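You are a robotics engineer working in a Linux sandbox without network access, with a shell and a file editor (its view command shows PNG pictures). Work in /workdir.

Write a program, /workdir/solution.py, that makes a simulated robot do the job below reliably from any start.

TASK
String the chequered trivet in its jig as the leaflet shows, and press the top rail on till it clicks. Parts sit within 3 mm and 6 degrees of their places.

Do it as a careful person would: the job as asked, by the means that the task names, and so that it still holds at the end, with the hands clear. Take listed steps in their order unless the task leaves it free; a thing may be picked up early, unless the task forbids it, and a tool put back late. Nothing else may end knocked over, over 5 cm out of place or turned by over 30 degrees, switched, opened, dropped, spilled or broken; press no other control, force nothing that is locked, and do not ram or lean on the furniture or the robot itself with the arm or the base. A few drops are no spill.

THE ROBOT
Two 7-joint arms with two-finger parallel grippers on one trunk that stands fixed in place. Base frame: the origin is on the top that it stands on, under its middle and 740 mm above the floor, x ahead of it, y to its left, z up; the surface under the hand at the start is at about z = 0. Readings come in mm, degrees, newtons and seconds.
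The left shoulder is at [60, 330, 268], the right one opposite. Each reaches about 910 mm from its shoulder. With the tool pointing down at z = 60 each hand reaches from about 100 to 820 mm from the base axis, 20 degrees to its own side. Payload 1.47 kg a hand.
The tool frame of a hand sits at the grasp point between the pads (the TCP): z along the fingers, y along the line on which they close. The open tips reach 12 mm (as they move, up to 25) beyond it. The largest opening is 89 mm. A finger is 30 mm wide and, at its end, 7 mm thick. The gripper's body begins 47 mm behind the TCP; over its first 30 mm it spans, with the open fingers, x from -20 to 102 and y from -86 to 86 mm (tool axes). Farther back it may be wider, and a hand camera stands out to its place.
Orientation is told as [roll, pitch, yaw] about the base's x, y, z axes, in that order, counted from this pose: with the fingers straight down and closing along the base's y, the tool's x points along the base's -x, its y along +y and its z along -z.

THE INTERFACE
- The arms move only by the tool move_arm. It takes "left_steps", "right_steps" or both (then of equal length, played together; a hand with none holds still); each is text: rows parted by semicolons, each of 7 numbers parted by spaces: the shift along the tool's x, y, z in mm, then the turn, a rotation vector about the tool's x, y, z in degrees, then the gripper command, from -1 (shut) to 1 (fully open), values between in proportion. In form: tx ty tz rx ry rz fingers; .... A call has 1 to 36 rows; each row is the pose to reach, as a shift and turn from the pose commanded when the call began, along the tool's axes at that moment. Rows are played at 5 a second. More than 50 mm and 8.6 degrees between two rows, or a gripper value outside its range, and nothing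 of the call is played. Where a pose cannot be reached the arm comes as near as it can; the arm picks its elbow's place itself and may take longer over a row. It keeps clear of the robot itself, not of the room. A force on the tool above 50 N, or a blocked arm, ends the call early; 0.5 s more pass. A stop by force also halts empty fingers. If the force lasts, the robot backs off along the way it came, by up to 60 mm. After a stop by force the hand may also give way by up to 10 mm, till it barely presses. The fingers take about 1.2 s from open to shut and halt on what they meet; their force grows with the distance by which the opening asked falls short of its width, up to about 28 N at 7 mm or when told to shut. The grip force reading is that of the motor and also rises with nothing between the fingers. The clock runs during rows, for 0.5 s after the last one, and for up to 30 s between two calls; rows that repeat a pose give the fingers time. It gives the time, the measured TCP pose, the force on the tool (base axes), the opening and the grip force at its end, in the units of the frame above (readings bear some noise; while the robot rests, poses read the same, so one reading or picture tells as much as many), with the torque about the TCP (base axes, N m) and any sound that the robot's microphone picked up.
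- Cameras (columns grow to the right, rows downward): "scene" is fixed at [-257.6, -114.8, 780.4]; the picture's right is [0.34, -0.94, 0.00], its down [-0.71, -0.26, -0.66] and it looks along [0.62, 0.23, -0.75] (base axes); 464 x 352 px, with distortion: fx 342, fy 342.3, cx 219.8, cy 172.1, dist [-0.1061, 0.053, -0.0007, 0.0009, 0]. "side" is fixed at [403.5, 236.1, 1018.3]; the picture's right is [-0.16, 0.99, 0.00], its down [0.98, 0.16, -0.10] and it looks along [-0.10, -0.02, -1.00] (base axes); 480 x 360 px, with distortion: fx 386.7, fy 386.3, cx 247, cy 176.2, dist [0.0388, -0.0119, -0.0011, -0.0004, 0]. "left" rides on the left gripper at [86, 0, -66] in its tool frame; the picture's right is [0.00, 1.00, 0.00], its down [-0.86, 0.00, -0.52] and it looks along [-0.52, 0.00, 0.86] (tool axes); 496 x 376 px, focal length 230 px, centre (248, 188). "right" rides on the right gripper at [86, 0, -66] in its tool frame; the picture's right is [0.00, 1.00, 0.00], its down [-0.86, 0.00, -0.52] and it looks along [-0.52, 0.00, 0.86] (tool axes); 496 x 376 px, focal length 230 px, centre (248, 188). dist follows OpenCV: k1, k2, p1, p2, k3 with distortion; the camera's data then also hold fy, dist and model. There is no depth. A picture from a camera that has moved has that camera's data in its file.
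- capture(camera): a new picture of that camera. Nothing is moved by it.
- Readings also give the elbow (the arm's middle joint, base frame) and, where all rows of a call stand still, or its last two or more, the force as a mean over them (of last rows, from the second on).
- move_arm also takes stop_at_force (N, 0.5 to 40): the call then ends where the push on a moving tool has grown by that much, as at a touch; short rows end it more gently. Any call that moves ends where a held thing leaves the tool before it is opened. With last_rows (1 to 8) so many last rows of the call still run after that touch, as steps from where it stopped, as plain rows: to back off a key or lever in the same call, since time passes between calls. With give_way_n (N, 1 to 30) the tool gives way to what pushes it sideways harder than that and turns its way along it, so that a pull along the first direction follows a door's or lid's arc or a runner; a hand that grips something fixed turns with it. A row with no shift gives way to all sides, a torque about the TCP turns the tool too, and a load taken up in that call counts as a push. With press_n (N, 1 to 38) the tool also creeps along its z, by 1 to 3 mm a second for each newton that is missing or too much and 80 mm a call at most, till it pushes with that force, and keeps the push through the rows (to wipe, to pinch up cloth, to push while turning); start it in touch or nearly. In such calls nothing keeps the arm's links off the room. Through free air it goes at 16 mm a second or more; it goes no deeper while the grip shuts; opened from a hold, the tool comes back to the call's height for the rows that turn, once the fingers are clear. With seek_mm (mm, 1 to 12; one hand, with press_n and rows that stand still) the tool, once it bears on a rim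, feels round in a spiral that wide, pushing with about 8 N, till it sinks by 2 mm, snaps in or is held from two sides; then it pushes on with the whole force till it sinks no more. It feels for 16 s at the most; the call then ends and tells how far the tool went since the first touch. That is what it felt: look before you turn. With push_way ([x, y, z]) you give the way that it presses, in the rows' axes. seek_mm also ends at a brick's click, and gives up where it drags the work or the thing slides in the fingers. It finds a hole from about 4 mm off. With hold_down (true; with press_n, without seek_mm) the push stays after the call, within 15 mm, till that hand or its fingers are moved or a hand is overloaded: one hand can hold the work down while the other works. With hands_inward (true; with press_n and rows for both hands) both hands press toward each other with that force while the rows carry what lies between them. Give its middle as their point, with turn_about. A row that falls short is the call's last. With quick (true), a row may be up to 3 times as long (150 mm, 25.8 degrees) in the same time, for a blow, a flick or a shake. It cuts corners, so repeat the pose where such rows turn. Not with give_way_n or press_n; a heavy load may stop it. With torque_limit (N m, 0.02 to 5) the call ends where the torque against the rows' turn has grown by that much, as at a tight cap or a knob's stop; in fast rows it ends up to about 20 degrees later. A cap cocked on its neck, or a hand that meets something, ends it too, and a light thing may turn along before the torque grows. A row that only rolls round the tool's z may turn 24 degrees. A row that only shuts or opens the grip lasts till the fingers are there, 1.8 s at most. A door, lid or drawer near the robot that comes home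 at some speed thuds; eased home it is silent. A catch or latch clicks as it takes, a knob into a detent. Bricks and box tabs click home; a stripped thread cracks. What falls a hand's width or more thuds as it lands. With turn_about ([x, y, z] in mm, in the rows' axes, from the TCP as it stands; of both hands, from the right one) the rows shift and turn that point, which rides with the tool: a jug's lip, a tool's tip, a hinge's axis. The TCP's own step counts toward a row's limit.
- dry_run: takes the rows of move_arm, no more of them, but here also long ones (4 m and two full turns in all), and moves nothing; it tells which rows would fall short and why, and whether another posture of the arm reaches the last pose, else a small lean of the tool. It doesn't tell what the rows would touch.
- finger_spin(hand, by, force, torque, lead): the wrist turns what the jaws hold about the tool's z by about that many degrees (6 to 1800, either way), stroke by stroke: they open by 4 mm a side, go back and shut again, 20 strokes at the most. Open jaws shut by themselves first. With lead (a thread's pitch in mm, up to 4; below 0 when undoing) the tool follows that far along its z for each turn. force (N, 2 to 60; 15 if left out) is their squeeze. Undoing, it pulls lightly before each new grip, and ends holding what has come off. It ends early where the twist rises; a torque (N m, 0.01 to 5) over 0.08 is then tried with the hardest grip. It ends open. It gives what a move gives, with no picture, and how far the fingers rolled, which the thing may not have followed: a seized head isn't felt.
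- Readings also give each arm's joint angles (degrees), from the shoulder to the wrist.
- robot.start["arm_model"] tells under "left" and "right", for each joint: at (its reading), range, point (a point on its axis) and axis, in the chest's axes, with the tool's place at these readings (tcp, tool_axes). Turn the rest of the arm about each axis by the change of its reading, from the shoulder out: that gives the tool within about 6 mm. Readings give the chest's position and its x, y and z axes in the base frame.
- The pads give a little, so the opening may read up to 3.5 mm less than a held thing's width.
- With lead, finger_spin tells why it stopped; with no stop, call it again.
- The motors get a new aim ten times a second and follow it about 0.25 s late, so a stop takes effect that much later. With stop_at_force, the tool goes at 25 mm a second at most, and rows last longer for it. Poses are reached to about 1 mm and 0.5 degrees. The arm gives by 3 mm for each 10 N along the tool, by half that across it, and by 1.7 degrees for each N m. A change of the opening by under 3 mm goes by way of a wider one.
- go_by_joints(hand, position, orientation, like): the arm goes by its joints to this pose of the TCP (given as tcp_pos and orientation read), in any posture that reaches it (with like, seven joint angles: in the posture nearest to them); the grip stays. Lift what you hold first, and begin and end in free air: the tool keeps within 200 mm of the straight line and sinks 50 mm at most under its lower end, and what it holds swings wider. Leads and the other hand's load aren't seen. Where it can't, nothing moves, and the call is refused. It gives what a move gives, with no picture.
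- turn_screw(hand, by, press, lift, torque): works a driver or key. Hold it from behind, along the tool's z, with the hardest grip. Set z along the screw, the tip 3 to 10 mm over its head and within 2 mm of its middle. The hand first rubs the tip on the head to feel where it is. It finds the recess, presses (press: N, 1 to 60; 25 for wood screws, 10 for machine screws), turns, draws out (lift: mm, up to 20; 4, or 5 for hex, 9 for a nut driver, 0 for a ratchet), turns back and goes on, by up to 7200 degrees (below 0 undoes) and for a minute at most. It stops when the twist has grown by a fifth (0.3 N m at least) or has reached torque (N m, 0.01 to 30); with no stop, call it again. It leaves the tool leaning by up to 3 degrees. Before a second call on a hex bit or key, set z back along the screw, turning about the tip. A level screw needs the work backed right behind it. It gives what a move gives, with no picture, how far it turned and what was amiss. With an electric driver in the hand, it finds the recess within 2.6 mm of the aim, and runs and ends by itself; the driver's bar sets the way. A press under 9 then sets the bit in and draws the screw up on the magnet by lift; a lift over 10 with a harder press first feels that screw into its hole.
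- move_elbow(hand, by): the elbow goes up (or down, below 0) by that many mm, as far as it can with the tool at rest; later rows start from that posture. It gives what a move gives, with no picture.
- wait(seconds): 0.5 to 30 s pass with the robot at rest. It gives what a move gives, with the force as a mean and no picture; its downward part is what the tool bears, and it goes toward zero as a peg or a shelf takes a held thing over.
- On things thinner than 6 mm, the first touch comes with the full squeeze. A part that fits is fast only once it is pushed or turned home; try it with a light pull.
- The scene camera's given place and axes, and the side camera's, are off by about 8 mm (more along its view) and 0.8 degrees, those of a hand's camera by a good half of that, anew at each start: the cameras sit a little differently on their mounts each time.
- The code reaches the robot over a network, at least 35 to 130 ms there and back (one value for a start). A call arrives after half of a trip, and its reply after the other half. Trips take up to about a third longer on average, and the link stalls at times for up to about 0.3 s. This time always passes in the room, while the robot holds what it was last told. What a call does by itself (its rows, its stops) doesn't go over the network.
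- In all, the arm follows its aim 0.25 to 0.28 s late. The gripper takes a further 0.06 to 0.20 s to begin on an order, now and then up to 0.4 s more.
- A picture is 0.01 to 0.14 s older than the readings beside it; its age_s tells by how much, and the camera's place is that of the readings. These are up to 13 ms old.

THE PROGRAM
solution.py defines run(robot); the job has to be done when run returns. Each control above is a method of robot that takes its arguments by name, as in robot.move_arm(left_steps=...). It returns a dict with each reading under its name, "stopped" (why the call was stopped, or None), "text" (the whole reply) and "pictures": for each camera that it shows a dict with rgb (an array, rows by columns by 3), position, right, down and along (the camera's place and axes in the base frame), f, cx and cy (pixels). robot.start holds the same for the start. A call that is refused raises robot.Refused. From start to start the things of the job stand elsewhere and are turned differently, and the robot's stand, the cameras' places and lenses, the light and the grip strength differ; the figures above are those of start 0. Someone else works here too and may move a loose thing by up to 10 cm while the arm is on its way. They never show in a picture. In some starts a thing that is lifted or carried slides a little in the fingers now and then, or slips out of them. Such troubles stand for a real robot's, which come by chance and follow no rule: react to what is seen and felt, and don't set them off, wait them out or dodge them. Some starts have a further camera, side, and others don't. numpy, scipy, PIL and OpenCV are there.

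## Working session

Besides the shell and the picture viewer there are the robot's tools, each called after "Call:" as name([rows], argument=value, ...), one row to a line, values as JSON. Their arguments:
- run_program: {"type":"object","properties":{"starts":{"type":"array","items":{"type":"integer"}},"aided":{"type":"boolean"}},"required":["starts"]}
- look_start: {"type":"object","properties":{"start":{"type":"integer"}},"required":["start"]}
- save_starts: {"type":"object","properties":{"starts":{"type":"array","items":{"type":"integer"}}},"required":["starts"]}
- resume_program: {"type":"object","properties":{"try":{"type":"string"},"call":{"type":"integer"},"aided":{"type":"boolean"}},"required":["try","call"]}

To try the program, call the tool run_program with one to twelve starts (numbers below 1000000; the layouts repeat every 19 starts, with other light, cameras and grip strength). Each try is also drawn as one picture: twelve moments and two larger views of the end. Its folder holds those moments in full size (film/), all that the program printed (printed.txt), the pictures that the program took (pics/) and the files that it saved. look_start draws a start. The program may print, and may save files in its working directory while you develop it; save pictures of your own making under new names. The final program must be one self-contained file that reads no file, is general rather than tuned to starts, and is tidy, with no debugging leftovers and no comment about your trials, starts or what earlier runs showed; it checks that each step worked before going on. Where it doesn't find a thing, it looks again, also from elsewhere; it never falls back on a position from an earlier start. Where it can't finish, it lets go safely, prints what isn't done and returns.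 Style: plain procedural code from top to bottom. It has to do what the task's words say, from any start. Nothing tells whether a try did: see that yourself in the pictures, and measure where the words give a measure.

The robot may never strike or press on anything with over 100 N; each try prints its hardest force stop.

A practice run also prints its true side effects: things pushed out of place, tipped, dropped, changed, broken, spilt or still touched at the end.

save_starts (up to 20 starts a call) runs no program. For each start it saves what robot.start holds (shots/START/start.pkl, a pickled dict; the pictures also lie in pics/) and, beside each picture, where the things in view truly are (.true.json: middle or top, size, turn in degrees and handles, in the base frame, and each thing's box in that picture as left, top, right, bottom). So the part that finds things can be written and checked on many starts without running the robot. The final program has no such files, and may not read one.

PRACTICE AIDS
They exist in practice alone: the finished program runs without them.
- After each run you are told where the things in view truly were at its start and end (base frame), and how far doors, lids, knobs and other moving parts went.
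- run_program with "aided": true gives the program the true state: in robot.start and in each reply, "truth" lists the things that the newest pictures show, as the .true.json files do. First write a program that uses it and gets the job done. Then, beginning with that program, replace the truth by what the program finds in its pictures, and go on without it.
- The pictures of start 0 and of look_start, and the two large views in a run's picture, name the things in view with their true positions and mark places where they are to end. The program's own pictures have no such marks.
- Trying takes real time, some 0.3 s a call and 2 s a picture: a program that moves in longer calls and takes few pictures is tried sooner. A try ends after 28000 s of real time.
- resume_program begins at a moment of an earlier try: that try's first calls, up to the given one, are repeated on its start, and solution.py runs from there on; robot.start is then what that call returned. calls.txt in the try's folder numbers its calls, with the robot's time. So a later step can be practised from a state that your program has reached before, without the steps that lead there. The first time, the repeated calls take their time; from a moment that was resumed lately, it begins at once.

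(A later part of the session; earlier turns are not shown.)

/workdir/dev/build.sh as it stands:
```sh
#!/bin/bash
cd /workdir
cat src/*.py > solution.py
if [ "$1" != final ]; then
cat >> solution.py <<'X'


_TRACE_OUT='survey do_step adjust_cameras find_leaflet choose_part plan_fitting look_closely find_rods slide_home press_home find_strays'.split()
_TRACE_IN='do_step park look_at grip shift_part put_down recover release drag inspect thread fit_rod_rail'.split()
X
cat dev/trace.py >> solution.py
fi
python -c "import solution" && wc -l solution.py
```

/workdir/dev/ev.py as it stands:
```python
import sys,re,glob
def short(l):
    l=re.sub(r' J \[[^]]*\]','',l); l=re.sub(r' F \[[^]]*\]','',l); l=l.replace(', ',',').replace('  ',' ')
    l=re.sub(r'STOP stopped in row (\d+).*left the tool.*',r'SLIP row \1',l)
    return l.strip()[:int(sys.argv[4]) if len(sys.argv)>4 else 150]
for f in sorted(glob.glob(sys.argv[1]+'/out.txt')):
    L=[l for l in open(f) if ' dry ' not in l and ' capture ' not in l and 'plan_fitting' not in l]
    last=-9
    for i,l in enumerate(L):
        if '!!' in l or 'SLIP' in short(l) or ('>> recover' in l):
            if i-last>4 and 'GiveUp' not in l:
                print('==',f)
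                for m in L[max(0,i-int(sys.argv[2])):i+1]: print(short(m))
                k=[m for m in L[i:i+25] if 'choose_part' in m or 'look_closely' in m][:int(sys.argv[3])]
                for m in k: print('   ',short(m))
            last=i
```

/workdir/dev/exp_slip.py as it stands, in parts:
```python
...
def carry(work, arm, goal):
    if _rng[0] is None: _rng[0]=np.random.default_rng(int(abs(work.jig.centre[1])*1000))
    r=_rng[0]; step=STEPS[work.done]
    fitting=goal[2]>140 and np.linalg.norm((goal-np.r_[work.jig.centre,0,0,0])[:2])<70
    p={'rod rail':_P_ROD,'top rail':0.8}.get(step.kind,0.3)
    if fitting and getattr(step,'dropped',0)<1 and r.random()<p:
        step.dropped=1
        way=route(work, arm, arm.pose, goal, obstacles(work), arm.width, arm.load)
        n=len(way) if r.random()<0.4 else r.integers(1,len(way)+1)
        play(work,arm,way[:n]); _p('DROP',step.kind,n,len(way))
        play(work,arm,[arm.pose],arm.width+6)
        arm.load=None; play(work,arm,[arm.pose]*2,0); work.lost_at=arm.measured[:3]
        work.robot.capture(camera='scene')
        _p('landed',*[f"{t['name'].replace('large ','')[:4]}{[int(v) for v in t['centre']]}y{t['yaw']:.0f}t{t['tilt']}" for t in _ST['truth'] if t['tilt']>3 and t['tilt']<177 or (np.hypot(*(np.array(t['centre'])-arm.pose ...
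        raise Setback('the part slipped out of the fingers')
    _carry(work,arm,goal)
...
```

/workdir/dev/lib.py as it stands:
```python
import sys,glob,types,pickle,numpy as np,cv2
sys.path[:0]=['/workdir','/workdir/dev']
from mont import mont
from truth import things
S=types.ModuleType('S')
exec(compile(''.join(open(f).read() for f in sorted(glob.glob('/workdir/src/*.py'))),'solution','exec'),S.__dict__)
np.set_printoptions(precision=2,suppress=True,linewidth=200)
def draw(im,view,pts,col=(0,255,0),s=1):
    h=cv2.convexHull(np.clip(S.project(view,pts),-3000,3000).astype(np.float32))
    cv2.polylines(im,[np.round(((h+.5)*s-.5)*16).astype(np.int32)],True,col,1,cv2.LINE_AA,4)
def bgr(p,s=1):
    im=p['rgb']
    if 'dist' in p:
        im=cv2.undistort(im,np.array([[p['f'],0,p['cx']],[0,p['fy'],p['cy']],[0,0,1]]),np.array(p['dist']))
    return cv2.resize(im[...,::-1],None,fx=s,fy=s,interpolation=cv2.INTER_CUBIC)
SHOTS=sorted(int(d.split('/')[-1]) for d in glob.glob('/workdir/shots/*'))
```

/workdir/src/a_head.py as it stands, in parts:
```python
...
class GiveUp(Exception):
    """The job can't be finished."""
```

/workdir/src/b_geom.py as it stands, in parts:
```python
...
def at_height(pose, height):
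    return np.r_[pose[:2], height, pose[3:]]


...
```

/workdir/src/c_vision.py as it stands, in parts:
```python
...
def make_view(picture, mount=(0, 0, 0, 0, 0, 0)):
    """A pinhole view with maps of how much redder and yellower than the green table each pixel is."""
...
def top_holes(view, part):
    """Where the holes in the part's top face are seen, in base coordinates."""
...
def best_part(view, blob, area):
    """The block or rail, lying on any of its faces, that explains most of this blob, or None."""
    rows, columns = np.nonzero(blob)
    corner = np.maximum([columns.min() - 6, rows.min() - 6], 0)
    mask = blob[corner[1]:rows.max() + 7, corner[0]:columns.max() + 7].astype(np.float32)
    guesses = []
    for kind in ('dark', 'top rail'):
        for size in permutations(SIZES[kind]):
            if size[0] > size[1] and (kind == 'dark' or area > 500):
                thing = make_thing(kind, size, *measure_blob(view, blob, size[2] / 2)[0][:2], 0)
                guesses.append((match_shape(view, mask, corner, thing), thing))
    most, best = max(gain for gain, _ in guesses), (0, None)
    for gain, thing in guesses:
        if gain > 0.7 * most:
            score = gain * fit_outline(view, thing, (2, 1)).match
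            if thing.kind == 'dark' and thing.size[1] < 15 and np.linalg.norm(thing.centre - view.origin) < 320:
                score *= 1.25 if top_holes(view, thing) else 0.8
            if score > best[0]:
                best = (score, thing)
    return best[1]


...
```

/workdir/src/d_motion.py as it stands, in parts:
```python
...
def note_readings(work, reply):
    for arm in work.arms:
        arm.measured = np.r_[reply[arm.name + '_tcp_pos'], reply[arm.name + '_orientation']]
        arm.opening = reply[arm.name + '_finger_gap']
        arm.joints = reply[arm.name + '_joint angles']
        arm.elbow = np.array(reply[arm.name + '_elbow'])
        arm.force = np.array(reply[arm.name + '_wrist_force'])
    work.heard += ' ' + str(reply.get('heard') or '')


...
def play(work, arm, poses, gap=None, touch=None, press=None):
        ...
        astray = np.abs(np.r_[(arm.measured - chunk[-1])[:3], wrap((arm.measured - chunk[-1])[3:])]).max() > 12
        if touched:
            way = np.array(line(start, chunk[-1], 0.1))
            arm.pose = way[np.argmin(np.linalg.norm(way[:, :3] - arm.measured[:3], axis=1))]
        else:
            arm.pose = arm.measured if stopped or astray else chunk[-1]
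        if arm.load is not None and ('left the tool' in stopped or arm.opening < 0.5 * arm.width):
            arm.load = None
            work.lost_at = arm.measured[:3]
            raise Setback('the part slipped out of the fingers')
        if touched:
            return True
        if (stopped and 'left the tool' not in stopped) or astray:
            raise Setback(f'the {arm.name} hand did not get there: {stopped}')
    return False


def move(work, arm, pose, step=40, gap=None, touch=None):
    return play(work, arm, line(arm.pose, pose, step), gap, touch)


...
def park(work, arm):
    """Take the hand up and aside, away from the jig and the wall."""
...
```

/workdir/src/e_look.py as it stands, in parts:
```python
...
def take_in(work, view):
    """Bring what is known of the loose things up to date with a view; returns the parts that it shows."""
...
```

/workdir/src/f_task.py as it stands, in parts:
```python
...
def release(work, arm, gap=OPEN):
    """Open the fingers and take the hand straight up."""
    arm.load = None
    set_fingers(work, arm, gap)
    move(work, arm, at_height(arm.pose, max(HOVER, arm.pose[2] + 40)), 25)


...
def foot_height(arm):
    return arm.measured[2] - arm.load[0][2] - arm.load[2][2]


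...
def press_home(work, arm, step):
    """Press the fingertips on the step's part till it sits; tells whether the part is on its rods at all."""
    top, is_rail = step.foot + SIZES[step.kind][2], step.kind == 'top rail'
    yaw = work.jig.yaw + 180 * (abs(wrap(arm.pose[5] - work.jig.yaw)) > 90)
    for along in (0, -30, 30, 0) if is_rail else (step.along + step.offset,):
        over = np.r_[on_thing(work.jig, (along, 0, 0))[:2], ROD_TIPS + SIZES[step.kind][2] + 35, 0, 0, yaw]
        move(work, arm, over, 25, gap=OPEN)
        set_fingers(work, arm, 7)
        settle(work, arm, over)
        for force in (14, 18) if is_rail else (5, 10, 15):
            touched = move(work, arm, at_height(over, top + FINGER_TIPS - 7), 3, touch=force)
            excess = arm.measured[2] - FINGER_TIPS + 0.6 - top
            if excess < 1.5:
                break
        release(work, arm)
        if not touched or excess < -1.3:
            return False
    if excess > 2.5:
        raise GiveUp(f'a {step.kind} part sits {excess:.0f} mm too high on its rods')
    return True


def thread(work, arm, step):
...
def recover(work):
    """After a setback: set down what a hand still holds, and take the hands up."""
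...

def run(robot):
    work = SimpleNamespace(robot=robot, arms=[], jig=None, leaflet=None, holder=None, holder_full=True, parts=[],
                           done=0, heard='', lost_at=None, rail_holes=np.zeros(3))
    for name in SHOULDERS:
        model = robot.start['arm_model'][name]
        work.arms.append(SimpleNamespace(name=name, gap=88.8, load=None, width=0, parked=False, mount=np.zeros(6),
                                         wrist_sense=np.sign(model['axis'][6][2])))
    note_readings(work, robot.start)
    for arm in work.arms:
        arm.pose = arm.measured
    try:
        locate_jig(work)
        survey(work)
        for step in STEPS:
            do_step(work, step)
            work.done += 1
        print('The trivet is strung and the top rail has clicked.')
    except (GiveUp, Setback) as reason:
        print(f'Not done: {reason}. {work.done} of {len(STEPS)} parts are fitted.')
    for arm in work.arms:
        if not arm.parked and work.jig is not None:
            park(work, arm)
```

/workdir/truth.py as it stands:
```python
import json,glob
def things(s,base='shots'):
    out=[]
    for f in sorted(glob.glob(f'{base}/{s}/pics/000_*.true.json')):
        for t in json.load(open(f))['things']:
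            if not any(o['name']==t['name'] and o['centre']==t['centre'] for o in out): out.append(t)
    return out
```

View /tmp/m.png

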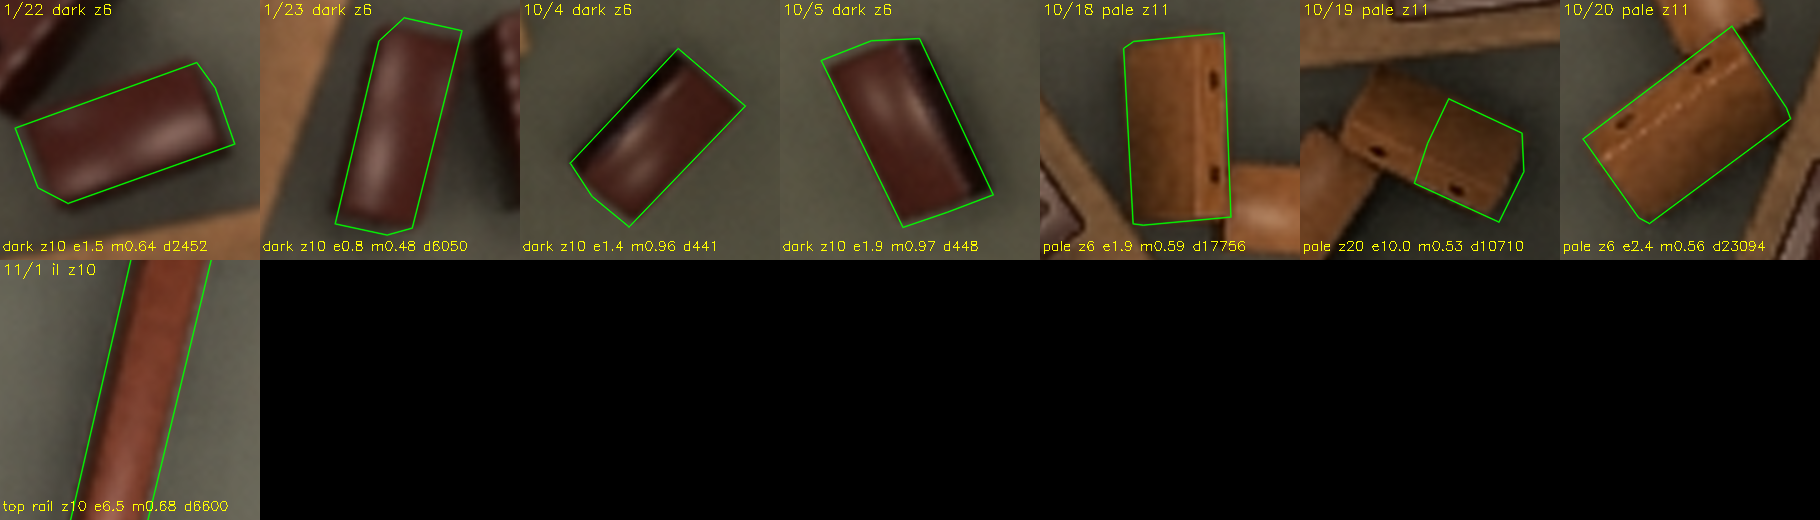

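```bash
cd /workdir && python - <<'X'
import sys; sys.path.insert(0,'/workdir/dev')
from lib import *
from types import SimpleNamespace as N
fo=S.fit_outline
for s,n,c in ((10,4,(390,-91,6)),(10,5,(390,-91,6)),(1,22,(274,-64,6)),(1,23,(274,-64,6))):
    k,p,m,T,jig,holder,leaf,done=pickle.load(open(f'/workdir/runs/020_start{s}/views.pkl','rb'))[n]
    v=S.make_view(p,m)
    w=N(jig=jig,holder=holder,leaflet=leaf,done=done,holder_full=False,parts=[])
    def f(view,t,r=(3,2,1)):
        fo(view,t,r)
        if np.linalg.norm((t.centre-c)[:2])<12: print('  ',t.size,t.centre,round(t.yaw),round(t.match,2),len(S.top_holes(view,t)),round(np.linalg.norm(t.centre-view.origin)))
        return t
    S.fit_outline=f; print(s,n); S.take_in(w,v)
X
```

```text
10 4
   [39.  12.  19.4] [389.22 -89.88   9.7 ] 33 0.96 0 296
   [39.  19.4 12. ] [390.08 -91.88   6.  ] 33 0.79 0 301
10 5
   [39.  12.  19.4] [388.84 -89.47   9.7 ] 33 0.97 0 299
   [39.  19.4 12. ] [389.67 -91.57   6.  ] 33 0.79 0 303
1 22
   [39.  12.  19.4] [275.48 -64.09   9.7 ] 99 0.64 0 270
1 23
   [39.  12.  19.4] [274.31 -63.3    9.7 ] 98 0.48 0 268
```

```bash
cd /workdir && sed -i 's/score \*= 1.25 if top_holes(view, thing) else 0.8/score *= 1.25 if top_holes(view, thing) else 0.7/' src/c_vision.py && python dev/t_drop.py && python - <<'X'
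def sub(f,a,b):
    s=open(f).read(); assert s.count(a)==1,(f,a,s.count(a)); open(f,'w').write(s.replace(a,b))
F='/workdir/src/f_task.py';D='/workdir/src/d_motion.py'
sub(D,"""            work.lost_at = arm.measured[:3]
""","""            work.lost_at, work.rail_holes = arm.measured[:3], np.zeros(3)
""")
sub(F,"""        for force in (14, 18) if is_rail else (5, 10, 15):""","""        for force in (14, 18, 24) if is_rail else (5, 10, 15):""")
sub(F,"""            if excess < 1.5:
                break
""","""            if excess < 1.5 and (not is_rail or 'snap' in work.heard):
                break
""")
sub(F,"""        raise GiveUp(f'a {step.kind} part sits {excess:.0f} mm too high on its rods')
""","""        raise GiveUp(f'a {step.kind} part sits {excess:.0f} mm too high on its rods')
    if is_rail and 'snap' not in work.heard:
        raise GiveUp('the top rail is pressed down, but no click was heard')
""")
s=open(F).read()
a=s.index("def run(robot):")
s=s[:a]+'''def let_go(work):
    """End with empty hands, clear of the work."""
    try:
        recover(work)
    except (GiveUp, Setback):
        for arm in work.arms:
            if arm.load is not None:
                move(work, arm, at_height(arm.pose, arm.pose[2] - foot_height(arm)), 3, touch=3)
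                release(work, arm)
    for arm in work.arms:
        if not arm.parked:
            park(work, arm)


'''+s[a:]
s=s.replace('''    for arm in work.arms:
        if not arm.parked and work.jig is not None:
            park(work, arm)
''','''    try:
        if work.leaflet is not None:
            let_go(work)
    except Setback as reason:
        print(f'The hands are not clear, as {reason}.')
''')
open(F,'w').write(s)
sub('/workdir/dev/exp_slip.py',"work.lost_at=arm.measured[:3]","work.lost_at=arm.measured[:3]; work.rail_holes=np.zeros(3)")
X
dev/build.sh; tail -32 src/f_task.py
```

```text
70 56 42 1 6
1401 solution.py
            if arm.load is not None:
                move(work, arm, at_height(arm.pose, arm.pose[2] - foot_height(arm)), 3, touch=3)
                release(work, arm)
    for arm in work.arms:
        if not arm.parked:
            park(work, arm)


def run(robot):
    work = SimpleNamespace(robot=robot, arms=[], jig=None, leaflet=None, holder=None, holder_full=True, parts=[],
                           done=0, heard='', lost_at=None, rail_holes=np.zeros(3))
    for name in SHOULDERS:
        model = robot.start['arm_model'][name]
        work.arms.append(SimpleNamespace(name=name, gap=88.8, load=None, width=0, parked=False, mount=np.zeros(6),
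                                         wrist_sense=np.sign(model['axis'][6][2])))
    note_readings(work, robot.start)
    for arm in work.arms:
        arm.pose = arm.measured
    try:
        locate_jig(work)
        survey(work)
        for step in STEPS:
            do_step(work, step)
            work.done += 1
        print('The trivet is strung and the top rail has clicked.')
    except (GiveUp, Setback) as reason:
        print(f'Not done: {reason}. {work.done} of {len(STEPS)} parts are fitted.')
    try:
        if work.leaflet is not None:
            let_go(work)
    except Setback as reason:
        print(f'The hands are not clear, as {reason}.')
```

Call:
run_program(starts=[0,2,7,8,9,12,13,14,15,16,18], aided=true)

```text
start 0: the program ran to its end; ended at 492 s after 359 calls; force stops 0; side effects: none; picture: runs/021_start0/film.png
truly, at the start (base frame, mm): rod rail middle [523.0, 174.0, 72.0], turned -153.0 degrees; large pale block middle [454.0, 321.0, 19.0], turned -6.0 degrees; large dark block middle [356.0, -28.0, 10.0], turned -130.0 degrees; large pale block middle [389.0, 95.0, 19.0], turned -141.0 degrees; large dark block middle [233.0, -36.0, 10.0], turned 100.0 degrees; large pale block middle [447.0, 224.0, 19.0], turned 42.0 degrees; large dark block middle [328.0, -114.0, 10.0], turned 151.0 degrees; large pale block middle [250.0, 159.0, 19.0], turned 19.0 degrees; large dark block middle [120.0, -119.0, 10.0], turned -163.0 degrees; large pale block middle [350.0, 367.0, 19.0], turned 83.0 degrees; large dark block middle [326.0, 256.0, 10.0], turned -87.0 degrees; large pale block middle [612.0, 308.0, 19.0], turned 83.0 degrees; large dark block middle [255.0, 26.0, 10.0], turned 153.0 degrees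; top rail middle [-2.0, 129.0, 10.0], turned 38.0 degrees; trivet leaflet middle [595.0, 14.0, 133.0], turned -134.0 degrees; rail holder middle [523.0, 174.0, 13.0], turned -153.0 degrees
truly, at the end (base frame, mm): rod rail middle [332.0, 149.0, 68.0], turned -135.0 degrees; large pale block middle [353.0, 169.0, 52.0], turned 45.0 degrees; large dark block middle [304.0, 121.0, 100.0], turned -135.0 degrees; large pale block middle [297.0, 115.0, 52.0], turned -135.0 degrees; large dark block middle [304.0, 121.0, 81.0], turned 45.0 degrees; large pale block middle [367.0, 183.0, 52.0], turned 45.0 degrees; large dark block middle [360.0, 176.0, 81.0], turned -135.0 degrees; large pale block middle [311.0, 128.0, 52.0], turned -135.0 degrees; large dark block middle [359.0, 176.0, 100.0], turned -135.0 degrees; large pale block middle [325.0, 142.0, 91.0], turned 45.0 degrees; large dark block middle [333.0, 148.0, 43.0], turned -135.0 degrees; large pale block middle [338.0, 155.0, 91.0], turned 45.0 degrees; large dark block middle [332.0, 148.0, 62.0], turned -135.0 degrees; top rail middle [332.0, 149.0, 120.0], turned 45.0 degrees; trivet leaflet middle [595.0, 14.0, 133.0], turned -134.0 degrees
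The trivet is strung and the top rail has clicked.

start 2: the program ran to its end; ended at 521 s after 347 calls; force stops 0; side effects: none; picture: runs/021_start2/film.png
truly, at the start (base frame, mm): rod rail middle [431.0, 191.0, 72.0], turned -88.0 degrees; large pale block middle [445.0, -56.0, 19.0], turned 54.0 degrees; large dark block middle [455.0, -168.0, 10.0], turned 132.0 degrees; large pale block middle [109.0, 180.0, 19.0], turned -101.0 degrees; large dark block middle [441.0, -111.0, 10.0], turned -105.0 degrees; large pale block middle [364.0, 106.0, 19.0], turned -63.0 degrees; large dark block middle [487.0, -251.0, 10.0], turned 50.0 degrees; large pale block middle [433.0, 307.0, 19.0], turned 108.0 degrees; large dark block middle [177.0, -92.0, 10.0], turned -89.0 degrees; large pale block middle [332.0, 174.0, 19.0], turned 156.0 degrees; large dark block middle [334.0, -215.0, 10.0], turned -68.0 degrees; large pale block middle [427.0, 85.0, 19.0], turned -15.0 degrees; large dark block middle [234.0, -267.0, 10.0], turned 86.0 degrees; top rail middle [411.0, -327.0, 10.0], turned -93.0 degrees; rail holder middle [431.0, 191.0, 13.0], turned -88.0 degrees; trivet leaflet middle [608.0, 2.0, 133.0], turned -92.0 degrees
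truly, at the end (base frame, mm): rod rail middle [330.0, -10.0, 68.0], turned 90.0 degrees; large pale block middle [331.0, -39.0, 52.0], turned 90.0 degrees; large dark block middle [330.0, -49.0, 81.0], turned 90.0 degrees; large pale block middle [330.0, -20.0, 91.0], turned -90.0 degrees; large dark block middle [331.0, -10.0, 43.0], turned -90.0 degrees; large pale block middle [330.0, -59.0, 52.0], turned -90.0 degrees; large dark block middle [330.0, 29.0, 100.0], turned -90.0 degrees; large pale block middle [329.0, -1.0, 91.0], turned 91.0 degrees; large dark block middle [330.0, -10.0, 62.0], turned -90.0 degrees; large pale block middle [329.0, 19.0, 52.0], turned 90.0 degrees; large dark block middle [329.0, -49.0, 100.0], turned -90.0 degrees; large pale block middle [329.0, 38.0, 52.0], turned -89.0 degrees; large dark block middle [330.0, 30.0, 81.0], turned 90.0 degrees; top rail middle [330.0, -10.0, 120.0], turned -90.0 degrees; ribbed roller middle [275.0, -795.0, 25.0], turned -90.0 degrees; ribbed roller middle [350.0, -795.0, 25.0], turned -90.0 degrees
The trivet is strung and the top rail has clicked.

start 7: the program ran to its end; ended at 674 s after 481 calls; force stops 1, the hardest at 50 N; side effects: none; picture: runs/021_start7/film.png
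truly, at the start (base frame, mm): rod rail middle [400.0, 210.0, 72.0], turned -90.0 degrees; large pale block middle [222.0, 166.0, 19.0], turned 177.0 degrees; large dark block middle [182.0, -289.0, 10.0], turned -40.0 degrees; large pale block middle [202.0, -20.0, 19.0], turned -97.0 degrees; large dark block middle [274.0, -285.0, 10.0], turned 81.0 degrees; large pale block middle [344.0, 279.0, 19.0], turned 88.0 degrees; large dark block middle [211.0, -196.0, 10.0], turned 10.0 degrees; large pale block middle [392.0, 32.0, 19.0], turned 85.0 degrees; large dark block middle [191.0, 95.0, 10.0], turned -156.0 degrees; large pale block middle [362.0, 82.0, 19.0], turned 154.0 degrees; large dark block middle [307.0, 165.0, 10.0], turned -173.0 degrees; large pale block middle [105.0, 199.0, 19.0], turned 72.0 degrees; large dark block middle [44.0, -179.0, 10.0], turned 72.0 degrees; top rail middle [338.0, -365.0, 10.0], turned -175.0 degrees; trivet leaflet middle [545.0, 57.0, 133.0], turned -88.0 degrees; rail holder middle [400.0, 210.0, 13.0], turned -90.0 degrees
truly, at the end (base frame, mm): rod rail middle [280.0, -10.0, 68.0], turned 90.0 degrees; large pale block middle [280.0, 18.0, 52.0], turned -90.0 degrees; large dark block middle [280.0, 29.0, 81.0], turned -91.0 degrees; large pale block middle [280.0, -60.0, 52.0], turned -91.0 degrees; large dark block middle [281.0, -49.0, 81.0], turned 90.0 degrees; large pale block middle [281.0, -1.0, 91.0], turned 90.0 degrees; large dark block middle [281.0, -49.0, 100.0], turned -90.0 degrees; large pale block middle [281.0, -40.0, 52.0], turned 90.0 degrees; large dark block middle [280.0, -11.0, 43.0], turned -91.0 degrees; large pale block middle [281.0, 38.0, 52.0], turned 89.0 degrees; large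 dark block middle [280.0, -11.0, 62.0], turned -90.0 degrees; large pale block middle [281.0, -20.0, 91.0], turned 90.0 degrees; large dark block middle [280.0, 29.0, 100.0], turned -91.0 degrees; top rail middle [280.0, -10.0, 120.0], turned -91.0 degrees; ribbed roller middle [225.0, -795.0, 25.0], turned -90.0 degrees; ribbed roller middle [300.0, -795.0, 25.0], turned -90.0 degrees
Trying again, as the part is no longer where it was seen.
Trying again, as the right hand did not get there: .
Trying again, as the left hand did not get there: .
Trying again, as the left hand did not get there: stopped in row 5 (left hand): the force on the tool passed its limit at 50 N (the readings are from after the stop); the commanded pose is now the measured one.
The trivet is strung and the top rail has clicked.

start 8: the program ran to its end; ended at 632 s after 472 calls; force stops 0; side effects: none; picture: runs/021_start8/film.png
truly, at the start (base frame, mm): rod rail middle [412.0, 165.0, 72.0], turned -89.0 degrees; large pale block middle [337.0, 131.0, 19.0], turned -34.0 degrees; large dark block middle [411.0, -174.0, 10.0], turned 116.0 degrees; large pale block middle [73.0, 148.0, 19.0], turned -67.0 degrees; large dark block middle [377.0, -324.0, 10.0], turned -17.0 degrees; large pale block middle [199.0, 169.0, 19.0], turned 107.0 degrees; large dark block middle [383.0, -51.0, 10.0], turned 64.0 degrees; large pale block middle [145.0, 91.0, 19.0], turned 87.0 degrees; large dark block middle [138.0, -1.0, 10.0], turned 120.0 degrees; large pale block middle [81.0, 201.0, 19.0], turned 61.0 degrees; large dark block middle [191.0, 43.0, 10.0], turned -60.0 degrees; large pale block middle [182.0, 264.0, 19.0], turned 78.0 degrees; large dark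 block middle [358.0, -180.0, 10.0], turned -55.0 degrees; top rail middle [162.0, -259.0, 10.0], turned 119.0 degrees; trivet leaflet middle [564.0, -42.0, 133.0], turned -90.0 degrees; rail holder middle [412.0, 165.0, 13.0], turned -89.0 degrees
truly, at the end (base frame, mm): rod rail middle [280.0, -10.0, 68.0], turned -90.0 degrees; large pale block middle [279.0, -59.0, 52.0], turned -90.0 degrees; large dark block middle [280.0, 29.0, 81.0], turned 90.0 degrees; large pale block middle [280.0, 19.0, 52.0], turned 90.0 degrees; large dark block middle [280.0, 29.0, 100.0], turned 90.0 degrees; large pale block middle [280.0, 38.0, 52.0], turned -90.0 degrees; large dark block middle [280.0, -10.0, 62.0], turned 90.0 degrees; large pale block middle [280.0, -39.0, 52.0], turned 90.0 degrees; large dark block middle [279.0, -49.0, 81.0], turned 90.0 degrees; large pale block middle [280.0, -20.0, 91.0], turned 90.0 degrees; large dark block middle [280.0, -10.0, 43.0], turned -90.0 degrees; large pale block middle [279.0, -1.0, 91.0], turned 91.0 degrees; large dark block middle [279.0, -49.0, 100.0], turned -90.0 degrees; top rail middle [280.0, -10.0, 120.0], turned 91.0 degrees; ribbed roller middle [225.0, -795.0, 25.0], turned -90.0 degrees; ribbed roller middle [300.0, -795.0, 25.0], turned -90.0 degrees
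Trying again, as the right hand did not get there: .
The trivet is strung and the top rail has clicked.

start 9: the program ran to its end; ended at 787 s after 576 calls; force stops 0; side effects: none; picture: runs/021_start9/film.png
truly, at the start (base frame, mm): rod rail middle [333.0, 140.0, 72.0], turned -106.0 degrees; large pale block middle [57.0, 60.0, 19.0], turned -58.0 degrees; large dark block middle [428.0, -123.0, 10.0], turned 12.0 degrees; large pale block middle [176.0, 58.0, 19.0], turned -14.0 degrees; large dark block middle [170.0, -267.0, 10.0], turned 172.0 degrees; large pale block middle [149.0, -34.0, 19.0], turned -19.0 degrees; large dark block middle [407.0, -25.0, 10.0], turned 101.0 degrees; large pale block middle [217.0, 210.0, 19.0], turned -66.0 degrees; large dark block middle [154.0, -189.0, 10.0], turned 164.0 degrees; large pale block middle [180.0, 18.0, 19.0], turned -59.0 degrees; large dark block middle [218.0, -378.0, 10.0], turned 49.0 degrees; large pale block middle [254.0, 145.0, 19.0], turned -72.0 degrees; large dark block middle [315.0, -434.0, 10.0], turned -145.0 degrees; top rail middle [373.0, -229.0, 10.0], turned 103.0 degrees; trivet leaflet middle [569.0, -60.0, 133.0], turned -90.0 degrees; rail holder middle [333.0, 140.0, 13.0], turned -106.0 degrees
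truly, at the end (base frame, mm): rod rail middle [280.0, -60.0, 68.0], turned -90.0 degrees; large pale block middle [280.0, -70.0, 91.0], turned -90.0 degrees; large dark block middle [280.0, -61.0, 43.0], turned 90.0 degrees; large pale block middle [281.0, -90.0, 52.0], turned -90.0 degrees; large dark block middle [279.0, -100.0, 81.0], turned -90.0 degrees; large pale block middle [280.0, -109.0, 52.0], turned 90.0 degrees; large dark block middle [280.0, -61.0, 62.0], turned 90.0 degrees; large pale block middle [279.0, -31.0, 52.0], turned -90.0 degrees; large dark block middle [279.0, -100.0, 100.0], turned 90.0 degrees; large pale block middle [280.0, -51.0, 91.0], turned 90.0 degrees; large dark block middle [279.0, -21.0, 81.0], turned 90.0 degrees; large pale block middle [280.0, -12.0, 52.0], turned -90.0 degrees; large dark block middle [280.0, -22.0, 100.0], turned -90.0 degrees; top rail middle [280.0, -60.0, 120.0], turned 90.0 degrees; ribbed roller middle [225.0, -845.0, 25.0], turned -90.0 degrees; ribbed roller middle [300.0, -845.0, 25.0], turned -90.0 degrees
Trying again, as the part slipped out of the fingers.
Trying again, as the part is no longer where it was seen.
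The trivet is strung and the top rail has clicked.

start 12: the program ran to its end; ended at 703 s after 467 calls; force stops 0; side effects: none; picture: runs/021_start12/film.png
truly, at the start (base frame, mm): rod rail middle [324.0, 574.0, 72.0], turned -105.0 degrees; large pale block middle [234.0, 458.0, 19.0], turned -87.0 degrees; large dark block middle [396.0, 155.0, 10.0], turned -51.0 degrees; large pale block middle [209.0, 326.0, 19.0], turned -9.0 degrees; large dark block middle [173.0, 282.0, 10.0], turned 126.0 degrees; large pale block middle [407.0, 342.0, 19.0], turned -93.0 degrees; large dark block middle [86.0, 146.0, 10.0], turned 14.0 degrees; large pale block middle [405.0, 468.0, 19.0], turned -169.0 degrees; large dark block middle [476.0, 160.0, 10.0], turned 159.0 degrees; large pale block middle [136.0, 616.0, 19.0], turned -74.0 degrees; large dark block middle [475.0, 389.0, 10.0], turned -150.0 degrees; large pale block middle [417.0, 632.0, 19.0], turned 10.0 degrees; large dark block middle [429.0, 233.0, 10.0], turned 120.0 degrees; top rail middle [276.0, 177.0, 10.0], turned -77.0 degrees; trivet leaflet middle [619.0, 340.0, 133.0], turned -90.0 degrees
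truly, at the end (base frame, mm): rod rail middle [330.0, 340.0, 68.0], turned -90.0 degrees; large pale block middle [330.0, 370.0, 52.0], turned 90.0 degrees; large dark block middle [331.0, 301.0, 81.0], turned -90.0 degrees; large pale block middle [331.0, 311.0, 52.0], turned 90.0 degrees; large dark block middle [331.0, 379.0, 81.0], turned -90.0 degrees; large pale block middle [331.0, 292.0, 52.0], turned -90.0 degrees; large dark block middle [330.0, 379.0, 100.0], turned 90.0 degrees; large pale block middle [331.0, 389.0, 52.0], turned -90.0 degrees; large dark block middle [330.0, 301.0, 100.0], turned 90.0 degrees; large pale block middle [331.0, 350.0, 91.0], turned -90.0 degrees; large dark block middle [330.0, 340.0, 43.0], turned -90.0 degrees; large pale block middle [331.0, 331.0, 91.0], turned -90.0 degrees; large dark block middle [330.0, 340.0, 62.0], turned 90.0 degrees; top rail middle [330.0, 340.0, 120.0], turned -90.0 degrees; axle middle [460.0, -480.0, 69.0], turned -90.0 degrees; axle middle [460.0, -525.0, 69.0], turned -90.0 degrees
Trying again, as the part slipped out of the fingers.
The trivet is strung and the top rail has clicked.

start 13: the program ran to its end; ended at 599 s after 423 calls; force stops 0; side effects: none; picture: runs/021_start13/film.png
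truly, at the start (base frame, mm): rod rail middle [419.0, 248.0, 72.0], turned -97.0 degrees; large pale block middle [417.0, 45.0, 19.0], turned -121.0 degrees; large dark block middle [292.0, -280.0, 10.0], turned 32.0 degrees; large pale block middle [268.0, 141.0, 19.0], turned 20.0 degrees; large dark block middle [432.0, -111.0, 10.0], turned 56.0 degrees; large pale block middle [432.0, 394.0, 19.0], turned -78.0 degrees; large dark block middle [340.0, -76.0, 10.0], turned -24.0 degrees; large pale block middle [222.0, 240.0, 19.0], turned -45.0 degrees; large dark block middle [376.0, -18.0, 10.0], turned -118.0 degrees; large pale block middle [198.0, 292.0, 19.0], turned -140.0 degrees; large dark block middle [331.0, -186.0, 10.0], turned 94.0 degrees; large pale block middle [161.0, 52.0, 19.0], turned -84.0 degrees; large dark block middle [507.0, -276.0, 10.0], turned 6.0 degrees; top rail middle [168.0, -221.0, 10.0], turned 44.0 degrees; trivet leaflet middle [569.0, -10.0, 133.0], turned -90.0 degrees; rail holder middle [419.0, 248.0, 13.0], turned -97.0 degrees
truly, at the end (base frame, mm): rod rail middle [280.0, -10.0, 68.0], turned 90.0 degrees; large pale block middle [281.0, -39.0, 52.0], turned -90.0 degrees; large dark block middle [280.0, 30.0, 81.0], turned 90.0 degrees; large pale block middle [280.0, 39.0, 52.0], turned -90.0 degrees; large dark block middle [280.0, -48.0, 81.0], turned 90.0 degrees; large pale block middle [280.0, 0.0, 91.0], turned -90.0 degrees; large dark block middle [281.0, -10.0, 62.0], turned 90.0 degrees; large pale block middle [280.0, 20.0, 52.0], turned -90.0 degrees; large dark block middle [280.0, -9.0, 43.0], turned -90.0 degrees; large pale block middle [280.0, -19.0, 91.0], turned -90.0 degrees; large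 dark block middle [280.0, -48.0, 100.0], turned 90.0 degrees; large pale block middle [281.0, -58.0, 52.0], turned -90.0 degrees; large dark block middle [280.0, 29.0, 100.0], turned 91.0 degrees; top rail middle [280.0, -10.0, 120.0], turned 90.0 degrees; ribbed roller middle [225.0, -795.0, 25.0], turned -90.0 degrees; ribbed roller middle [300.0, -795.0, 25.0], turned -90.0 degrees
The trivet is strung and the top rail has clicked.

start 14: the program ran to its end; ended at 675 s after 465 calls; force stops 0; side effects: none; picture: runs/021_start14/film.png
truly, at the start (base frame, mm): rod rail middle [357.0, 151.0, 72.0], turned -72.0 degrees; large pale block middle [180.0, -35.0, 19.0], turned -11.0 degrees; large dark block middle [127.0, 19.0, 10.0], turned 39.0 degrees; large pale block middle [244.0, -186.0, 19.0], turned -136.0 degrees; large dark block middle [344.0, -261.0, 10.0], turned -119.0 degrees; large pale block middle [248.0, 106.0, 19.0], turned 93.0 degrees; large dark block middle [425.0, -161.0, 10.0], turned -177.0 degrees; large pale block middle [488.0, 18.0, 19.0], turned 168.0 degrees; large dark block middle [494.0, -374.0, 10.0], turned 53.0 degrees; large pale block middle [134.0, 201.0, 19.0], turned -97.0 degrees; large dark block middle [486.0, -127.0, 10.0], turned -127.0 degrees; large pale block middle [459.0, 307.0, 19.0], turned 26.0 degrees; large dark block middle [410.0, -30.0, 10.0], turned 174.0 degrees; top rail middle [234.0, -371.0, 10.0], turned -155.0 degrees; rail holder middle [357.0, 151.0, 13.0], turned -72.0 degrees; trivet leaflet middle [619.0, -60.0, 133.0], turned -90.0 degrees
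truly, at the end (base frame, mm): rod rail middle [330.0, -60.0, 68.0], turned -90.0 degrees; large pale block middle [330.0, -109.0, 52.0], turned 90.0 degrees; large dark block middle [330.0, -22.0, 100.0], turned -90.0 degrees; large pale block middle [330.0, -89.0, 52.0], turned -90.0 degrees; large dark block middle [331.0, -99.0, 100.0], turned -90.0 degrees; large pale block middle [330.0, -31.0, 52.0], turned 90.0 degrees; large dark block middle [330.0, -61.0, 62.0], turned -90.0 degrees; large pale block middle [331.0, -12.0, 52.0], turned 90.0 degrees; large dark block middle [331.0, -22.0, 81.0], turned -90.0 degrees; large pale block middle [330.0, -70.0, 91.0], turned -90.0 degrees; large dark block middle [329.0, -99.0, 81.0], turned -90.0 degrees; large pale block middle [331.0, -51.0, 91.0], turned -90.0 degrees; large dark block middle [331.0, -60.0, 43.0], turned -90.0 degrees; top rail middle [330.0, -60.0, 120.0], turned -90.0 degrees; ribbed roller middle [275.0, -845.0, 25.0], turned -90.0 degrees; ribbed roller middle [275.0, -920.0, 25.0], turned -90.0 degrees
The trivet is strung and the top rail has clicked.

start 15: the program ran to its end; ended at 646 s after 460 calls; force stops 0; side effects: none; picture: runs/021_start15/film.png
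truly, at the start (base frame, mm): rod rail middle [442.0, 185.0, 72.0], turned -82.0 degrees; large pale block middle [450.0, -4.0, 19.0], turned 76.0 degrees; large dark block middle [158.0, 36.0, 10.0], turned -128.0 degrees; large pale block middle [469.0, 55.0, 19.0], turned -75.0 degrees; large dark block middle [344.0, -419.0, 10.0], turned -169.0 degrees; large pale block middle [390.0, 346.0, 19.0], turned 36.0 degrees; large dark block middle [260.0, -225.0, 10.0], turned 92.0 degrees; large pale block middle [132.0, 124.0, 19.0], turned 48.0 degrees; large dark block middle [449.0, -316.0, 10.0], turned 158.0 degrees; large pale block middle [182.0, -121.0, 19.0], turned -8.0 degrees; large dark block middle [152.0, -428.0, 10.0], turned 36.0 degrees; large pale block middle [325.0, 218.0, 19.0], turned -34.0 degrees; large dark block middle [258.0, -29.0, 10.0], turned -68.0 degrees; top rail middle [311.0, -356.0, 10.0], turned -167.0 degrees; rail holder middle [442.0, 185.0, 13.0], turned -82.0 degrees; trivet leaflet middle [599.0, -10.0, 133.0], turned -88.0 degrees
truly, at the end (base frame, mm): rod rail middle [330.0, -60.0, 68.0], turned -90.0 degrees; large pale block middle [330.0, -110.0, 52.0], turned 90.0 degrees; large dark block middle [330.0, -100.0, 81.0], turned -90.0 degrees; large pale block middle [330.0, -51.0, 91.0], turned -89.0 degrees; large dark block middle [330.0, -22.0, 81.0], turned -90.0 degrees; large pale block middle [331.0, -71.0, 91.0], turned -90.0 degrees; large dark block middle [331.0, -61.0, 62.0], turned 91.0 degrees; large pale block middle [329.0, -32.0, 52.0], turned 90.0 degrees; large dark block middle [331.0, -100.0, 100.0], turned -90.0 degrees; large pale block middle [330.0, -90.0, 52.0], turned 91.0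 degrees; large dark block middle [330.0, -22.0, 100.0], turned -90.0 degrees; large pale block middle [330.0, -12.0, 52.0], turned -90.0 degrees; large dark block middle [330.0, -60.0, 43.0], turned -90.0 degrees; top rail middle [330.0, -60.0, 120.0], turned -90.0 degrees; ribbed roller middle [275.0, -845.0, 25.0], turned -90.0 degrees; ribbed roller middle [350.0, -845.0, 25.0], turned -90.0 degrees
Trying again, as the part slipped out of the fingers.
The trivet is strung and the top rail has clicked.

start 16: the program ran to its end; ended at 605 s after 437 calls; force stops 0; side effects: none; picture: runs/021_start16/film.png
truly, at the start (base frame, mm): rod rail middle [470.0, 97.0, 72.0], turned -74.0 degrees; large pale block middle [202.0, -21.0, 19.0], turned -20.0 degrees; large dark block middle [287.0, -384.0, 10.0], turned 100.0 degrees; large pale block middle [152.0, 169.0, 19.0], turned 69.0 degrees; large dark block middle [362.0, -354.0, 10.0], turned -107.0 degrees; large pale block middle [235.0, 44.0, 19.0], turned -162.0 degrees; large dark block middle [214.0, -293.0, 10.0], turned -33.0 degrees; large pale block middle [162.0, 89.0, 19.0], turned 98.0 degrees; large dark block middle [342.0, -410.0, 10.0], turned -59.0 degrees; large pale block middle [300.0, 227.0, 19.0], turned 6.0 degrees; large dark block middle [258.0, -201.0, 10.0], turned -114.0 degrees; large pale block middle [418.0, -157.0, 19.0], turned 94.0 degrees; large dark block middle [263.0, -585.0, 10.0], turned -41.0 degrees; top rail middle [202.0, -367.0, 10.0], turned 32.0 degrees; trivet leaflet middle [538.0, -242.0, 133.0], turned -90.0 degrees; rail holder middle [470.0, 97.0, 13.0], turned -74.0 degrees
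truly, at the end (base frame, mm): rod rail middle [330.0, -160.0, 68.0], turned -90.0 degrees; large pale block middle [330.0, -189.0, 52.0], turned -90.0 degrees; large dark block middle [331.0, -160.0, 62.0], turned 90.0 degrees; large pale block middle [330.0, -170.0, 91.0], turned 90.0 degrees; large dark block middle [331.0, -199.0, 81.0], turned -90.0 degrees; large pale block middle [330.0, -112.0, 52.0], turned -90.0 degrees; large dark block middle [330.0, -121.0, 100.0], turned 90.0 degrees; large pale block middle [331.0, -131.0, 52.0], turned 90.0 degrees; large dark block middle [331.0, -199.0, 100.0], turned -90.0 degrees; large pale block middle [331.0, -151.0, 91.0], turned -90.0 degrees; large dark block middle [331.0, -160.0, 43.0], turned 90.0 degrees; large pale block middle [331.0, -208.0, 52.0], turned 90.0 degrees; large dark block middle [331.0, -122.0, 81.0], turned 90.0 degrees; top rail middle [330.0, -160.0, 120.0], turned 90.0 degrees
Trying again, as the left hand did not get there: .
The trivet is strung and the top rail has clicked.

start 18: the program ran to its end; ended at 662 s after 485 calls; force stops 0; side effects: none; picture: runs/021_start18/film.png
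truly, at the start (base frame, mm): rod rail middle [437.0, 147.0, 72.0], turned -109.0 degrees; large pale block middle [55.0, 190.0, 19.0], turned -4.0 degrees; large dark block middle [248.0, 143.0, 10.0], turned -166.0 degrees; large pale block middle [245.0, 72.0, 19.0], turned 138.0 degrees; large dark block middle [456.0, -239.0, 10.0], turned -26.0 degrees; large pale block middle [314.0, 267.0, 19.0], turned -33.0 degrees; large dark block middle [381.0, -219.0, 10.0], turned -87.0 degrees; large pale block middle [240.0, -88.0, 19.0], turned -113.0 degrees; large dark block middle [467.0, -108.0, 10.0], turned -93.0 degrees; large pale block middle [254.0, -40.0, 19.0], turned -21.0 degrees; large dark block middle [166.0, 28.0, 10.0], turned 173.0 degrees; large pale block middle [281.0, 185.0, 19.0], turned 128.0 degrees; large dark block middle [313.0, -173.0, 10.0], turned -129.0 degrees; top rail middle [403.0, -98.0, 10.0], turned 124.0 degrees; rail holder middle [437.0, 147.0, 13.0], turned -109.0 degrees; trivet leaflet middle [610.0, -9.0, 133.0], turned -88.0 degrees
truly, at the end (base frame, mm): rod rail middle [330.0, -10.0, 68.0], turned -90.0 degrees; large pale block middle [329.0, 0.0, 91.0], turned 90.0 degrees; large dark block middle [330.0, -48.0, 81.0], turned -90.0 degrees; large pale block middle [329.0, 39.0, 52.0], turned 90.0 degrees; large dark block middle [330.0, 30.0, 81.0], turned 90.0 degrees; large pale block middle [331.0, -19.0, 91.0], turned -90.0 degrees; large dark block middle [329.0, -9.0, 62.0], turned -89.0 degrees; large pale block middle [330.0, -39.0, 52.0], turned -91.0 degrees; large dark block middle [330.0, -49.0, 100.0], turned -90.0 degrees; large pale block middle [330.0, -58.0, 52.0], turned -91.0 degrees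; large dark block middle [329.0, 29.0, 100.0], turned -90.0 degrees; large pale block middle [330.0, 20.0, 52.0], turned 90.0 degrees; large dark block middle [330.0, -10.0, 43.0], turned -92.0 degrees; top rail middle [330.0, -10.0, 120.0], turned 90.0 degrees; ribbed roller middle [275.0, -795.0, 25.0], turned -90.0 degrees; axle middle [460.0, -785.0, 69.0], turned -90.0 degrees
Trying again, as the part slipped out of the fingers.
The trivet is strung and the top rail has clicked.
```

```bash
cd /workdir; python dev/ev.py runs/021_start7 7 1 190; for s in 8 16; do python dev/ev.py runs/021_start$s 6 0 190; done
```

```text
== runs/021_start7/out.txt
439  #299 mv l 10 [285.5,555.0,322.5] [-0.2,0.0,-179.8] gap 23.8
442  #302 mv r 10 [330.9,-269.5,175.9] [-0.2,0.0,158.3] gap 24.2
442 << look_closely . <dark [326.9 -269.3 9.7] y158 h19 m0.90 d398 t1 Y-0.01> = <dark [327.9 -269.2 9.7] y158 h19 m0.76 d679 t1 Y0.02>
442 >> grip right <dark [327.9 -269.2 9.7] y158 h19 m0.76 d679 t1 Y0.02> [327.9 -269.2 28.0 0.0 0.0 158.2] 24.00 12
444  #304 mv r 1 [331.9,-269.4,175.7] [-0.2,0.0,158.3] gap 24.2
445  #305 mv r 4 [331.8,-269.7,74.4] [-0.2,-0.1,158.3] gap 24.2
446  #306 mv r 1 [328.9,-269.3,75.1] [-0.2,0.0,158.3] gap 24.2
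446 !! grip Setback('the part is no longer where it was seen')
    454 << choose_part dark = <dark [210.4 -194.0 9.7] y11 h19 m0.69 d1230 t0 Y0.04>
== runs/021_start7/out.txt
548  #377 elbow r [-43.0,-271.5,540.5]
552  #383 mv r 9 [303.6,-293.2,223.7] [0.2,6.2,-170.5] gap 48.4
556  #384 mv r 9 [38.3,-176.1,94.8] [0.2,15.1,162.7] gap 48.4
556 >> grip right <dark [44.6 -178.2 9.7] y73 h19 m0.96 d306 t2 Y0.00> [38.4 -176.3 33.8 0.0 15.0 162.6] 48.00 39.00
557  #385 mv r 1 [38.3,-176.0,94.8] [0.3,15.0,162.7] gap 48.4
558  #386 mv r 1 [37.7,-175.2,75.8] [0.5,15.1,162.8] gap 48.4
559  #388 mv r 9 [37.6,-175.0,76.0] [0.4,15.0,162.8] gap 48.4 8
559 !! grip Setback('the right hand did not get there: ')
    570 << choose_part dark = <dark [44.6 -178.2 9.7] y73 h19 m0.96 d631 t2 Y0.00>
== runs/021_start7/out.txt
562 >> park right
567  #394 mv l 11 [409.3,150.4,260.2] [0.1,10.8,113.6] gap 24.5
570  #395 mv l 11 [79.9,-124.8,210.3] [0.5,20.9,58.8] gap 24.5
570 << find_strays . <jig [280.0 -9.9 7.0] y90 h14 m0.00 d0 t0 Y0.00> = ()
570 << choose_part dark = <dark [44.6 -178.2 9.7] y73 h19 m0.96 d631 t2 Y0.00>
570 >> look_at [44.6 -178.2 9.7] 250
572  #398 mv l 5 [101.9,-157.1,191.9] [-1.1,24.1,28.5] gap 24.5
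572 !! look_at Setback('the left hand did not get there: ')
    573 << choose_part dark = <dark [44.6 -178.2 9.7] y73 h19 m0.96 d631 t2 Y0.00>
== runs/021_start7/out.txt
573 << choose_part dark = <dark [44.6 -178.2 9.7] y73 h19 m0.96 d631 t2 Y0.00>
573 >> look_at [44.6 -178.2 9.7] 250
575  #403 mv l 1 [102.6,-154.8,183.9] [0.0,22.6,28.7] gap 24.5
575 << look_closely . <dark [44.6 -178.2 9.7] y73 h19 m0.96 d650 t3 Y0.00> = None
575 << choose_part dark = <dark [44.6 -178.2 9.7] y73 h19 m0.96 d650 t3 Y0.00>
575 >> look_at [44.6 -178.2 9.7] 250
577  #406 mv l 5 [88.3,-122.9,173.6] [-1.4,22.8,57.7] gap 24.5 STOP stopped in row 5 (left hand): the force on the tool passed its limit at 50 N (the readings are from after the
577 !! look_at Setback('the left hand did not get there: stopped in row 5 (left hand): the force on the tool passed its limit at 50 N (the readings are from after the stop); the commanded po
    579 << choose_part dark = <dark [44.6 -178.2 9.7] y73 h19 m0.96 d650 t3 Y0.00>
== runs/021_start7/out.txt
664 << slide_home right <top rail 0.0 111.0> (0,0) = True
664 >> release right
666  #474 mv r 1 [280.5,-10.8,137.7] [-0.1,-0.1,-90.5] gap 23.6
666  #475 mv r 2 [279.1,-11.5,176.4] [0.1,0.1,-90.4] gap 23.6
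666 << do_step <top rail 0.0 111.0> = None
666 truth rod [280,-10,68]y90t0 pale[280,18,52]y-90t0 dark[280,29,81]y-91t0 pale[280,-60,52]y-91t0 dark[281,-49,81]y90t0 pale[281,-1,91]y90t0 dark[281,-49,100]y-90t0 pale[281,-40,52]y90t0 da
666 truth rod [280,-10,68]y90t0 pale[280,18,52]y-90t0 dark[280,29,81]y-91t0 pale[280,-60,52]y-91t0 dark[281,-49,81]y90t0 pale[281,-1,91]y90t0 dark[281,-49,100]y-90t0 pale[281,-40,52]y90t0 da
666 >> recover
== runs/021_start8/out.txt
195  #124 mv r 1 [75.7,139.6,175.0] [0.1,0.1,112.8] gap 24.0
196  #125 mv r 4 [76.6,141.1,78.8] [0.1,0.1,112.8] gap 24.0
198  #127 mv r 7 [75.8,140.6,45.4] [0.1,0.0,112.8] gap 24.0 8
200  #128 mv r 1 [75.8,140.5,45.3] [0.1,0.1,112.8] gap 12.4
201  #129 mv r 5 [75.8,141.4,108.2] [0.1,0.1,112.8] gap 12.4
202  #130 mv r 8 [75.3,142.3,172.7] [0.1,0.1,112.9] gap 12.4
202 >> recover
== runs/021_start8/out.txt
622 >> release left
623  #465 mv l 1 [279.7,-10.3,139.5] [-0.1,0.0,90.2] gap 23.7
624  #466 mv l 2 [279.7,-11.0,179.4] [-0.2,0.1,90.2] gap 23.7
624 << do_step <top rail 0.0 111.0> = None
624 truth rod [280,-10,68]y-90t0 pale[279,-59,52]y-90t0 dark[280,29,81]y90t0 pale[280,19,52]y90t0 dark[280,29,100]y90t0 pale[280,38,52]y-90t0 dark[280,-10,62]y90t0 pale[280,-39,52]y90t0 dark
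624 truth rod [280,-10,68]y-90t0 pale[279,-59,52]y-90t0 dark[280,29,81]y90t0 pale[280,19,52]y90t0 dark[280,29,100]y90t0 pale[280,38,52]y-90t0 dark[280,-10,62]y90t0 pale[280,-39,52]y90t0 dark
624 >> recover
== runs/021_start16/out.txt
318 >> release left 49.00
319  #227 mv l 1 [170.1,-180.7,30.8] [-0.3,27.9,101.8] gap 49.0
321  #228 mv l 6 [169.4,-180.6,163.2] [-0.3,28.0,101.9] gap 49.0
321 >> inspect [170.2 -182.4 9.7] 300 (<jig [329.9 -159.9 7.0] y90 h14 m0.00 d0 t0 Y0.00>)
321 >> look_at [170.2 -182.4 0.0] 300
322  #230 mv l 2 [155.6,-123.0,196.5] [0.0,20.2,102.4] gap 24.0
322 !! look_at Setback('the left hand did not get there: ')
== runs/021_start16/out.txt
593 >> release right
594  #428 mv r 1 [330.5,-160.3,138.2] [0.1,0.0,-90.1] gap 23.6
595  #429 mv r 2 [328.8,-159.9,178.0] [0.2,0.0,-90.1] gap 23.6
595 << do_step <top rail 0.0 111.0> = None
595 truth rod [330,-160,68]y-90t0 pale[330,-189,52]y-90t0 dark[331,-160,62]y90t0 pale[330,-170,91]y90t0 dark[331,-199,81]y-90t0 pale[330,-112,52]y-90t0 dark[330,-121,100]y90t0 pale[331,-131,
595 truth rod [330,-160,68]y-90t0 pale[330,-189,52]y-90t0 dark[331,-160,62]y90t0 pale[330,-170,91]y90t0 dark[331,-199,81]y-90t0 pale[330,-112,52]y-90t0 dark[330,-121,100]y90t0 pale[331,-131,
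595 >> recover
```

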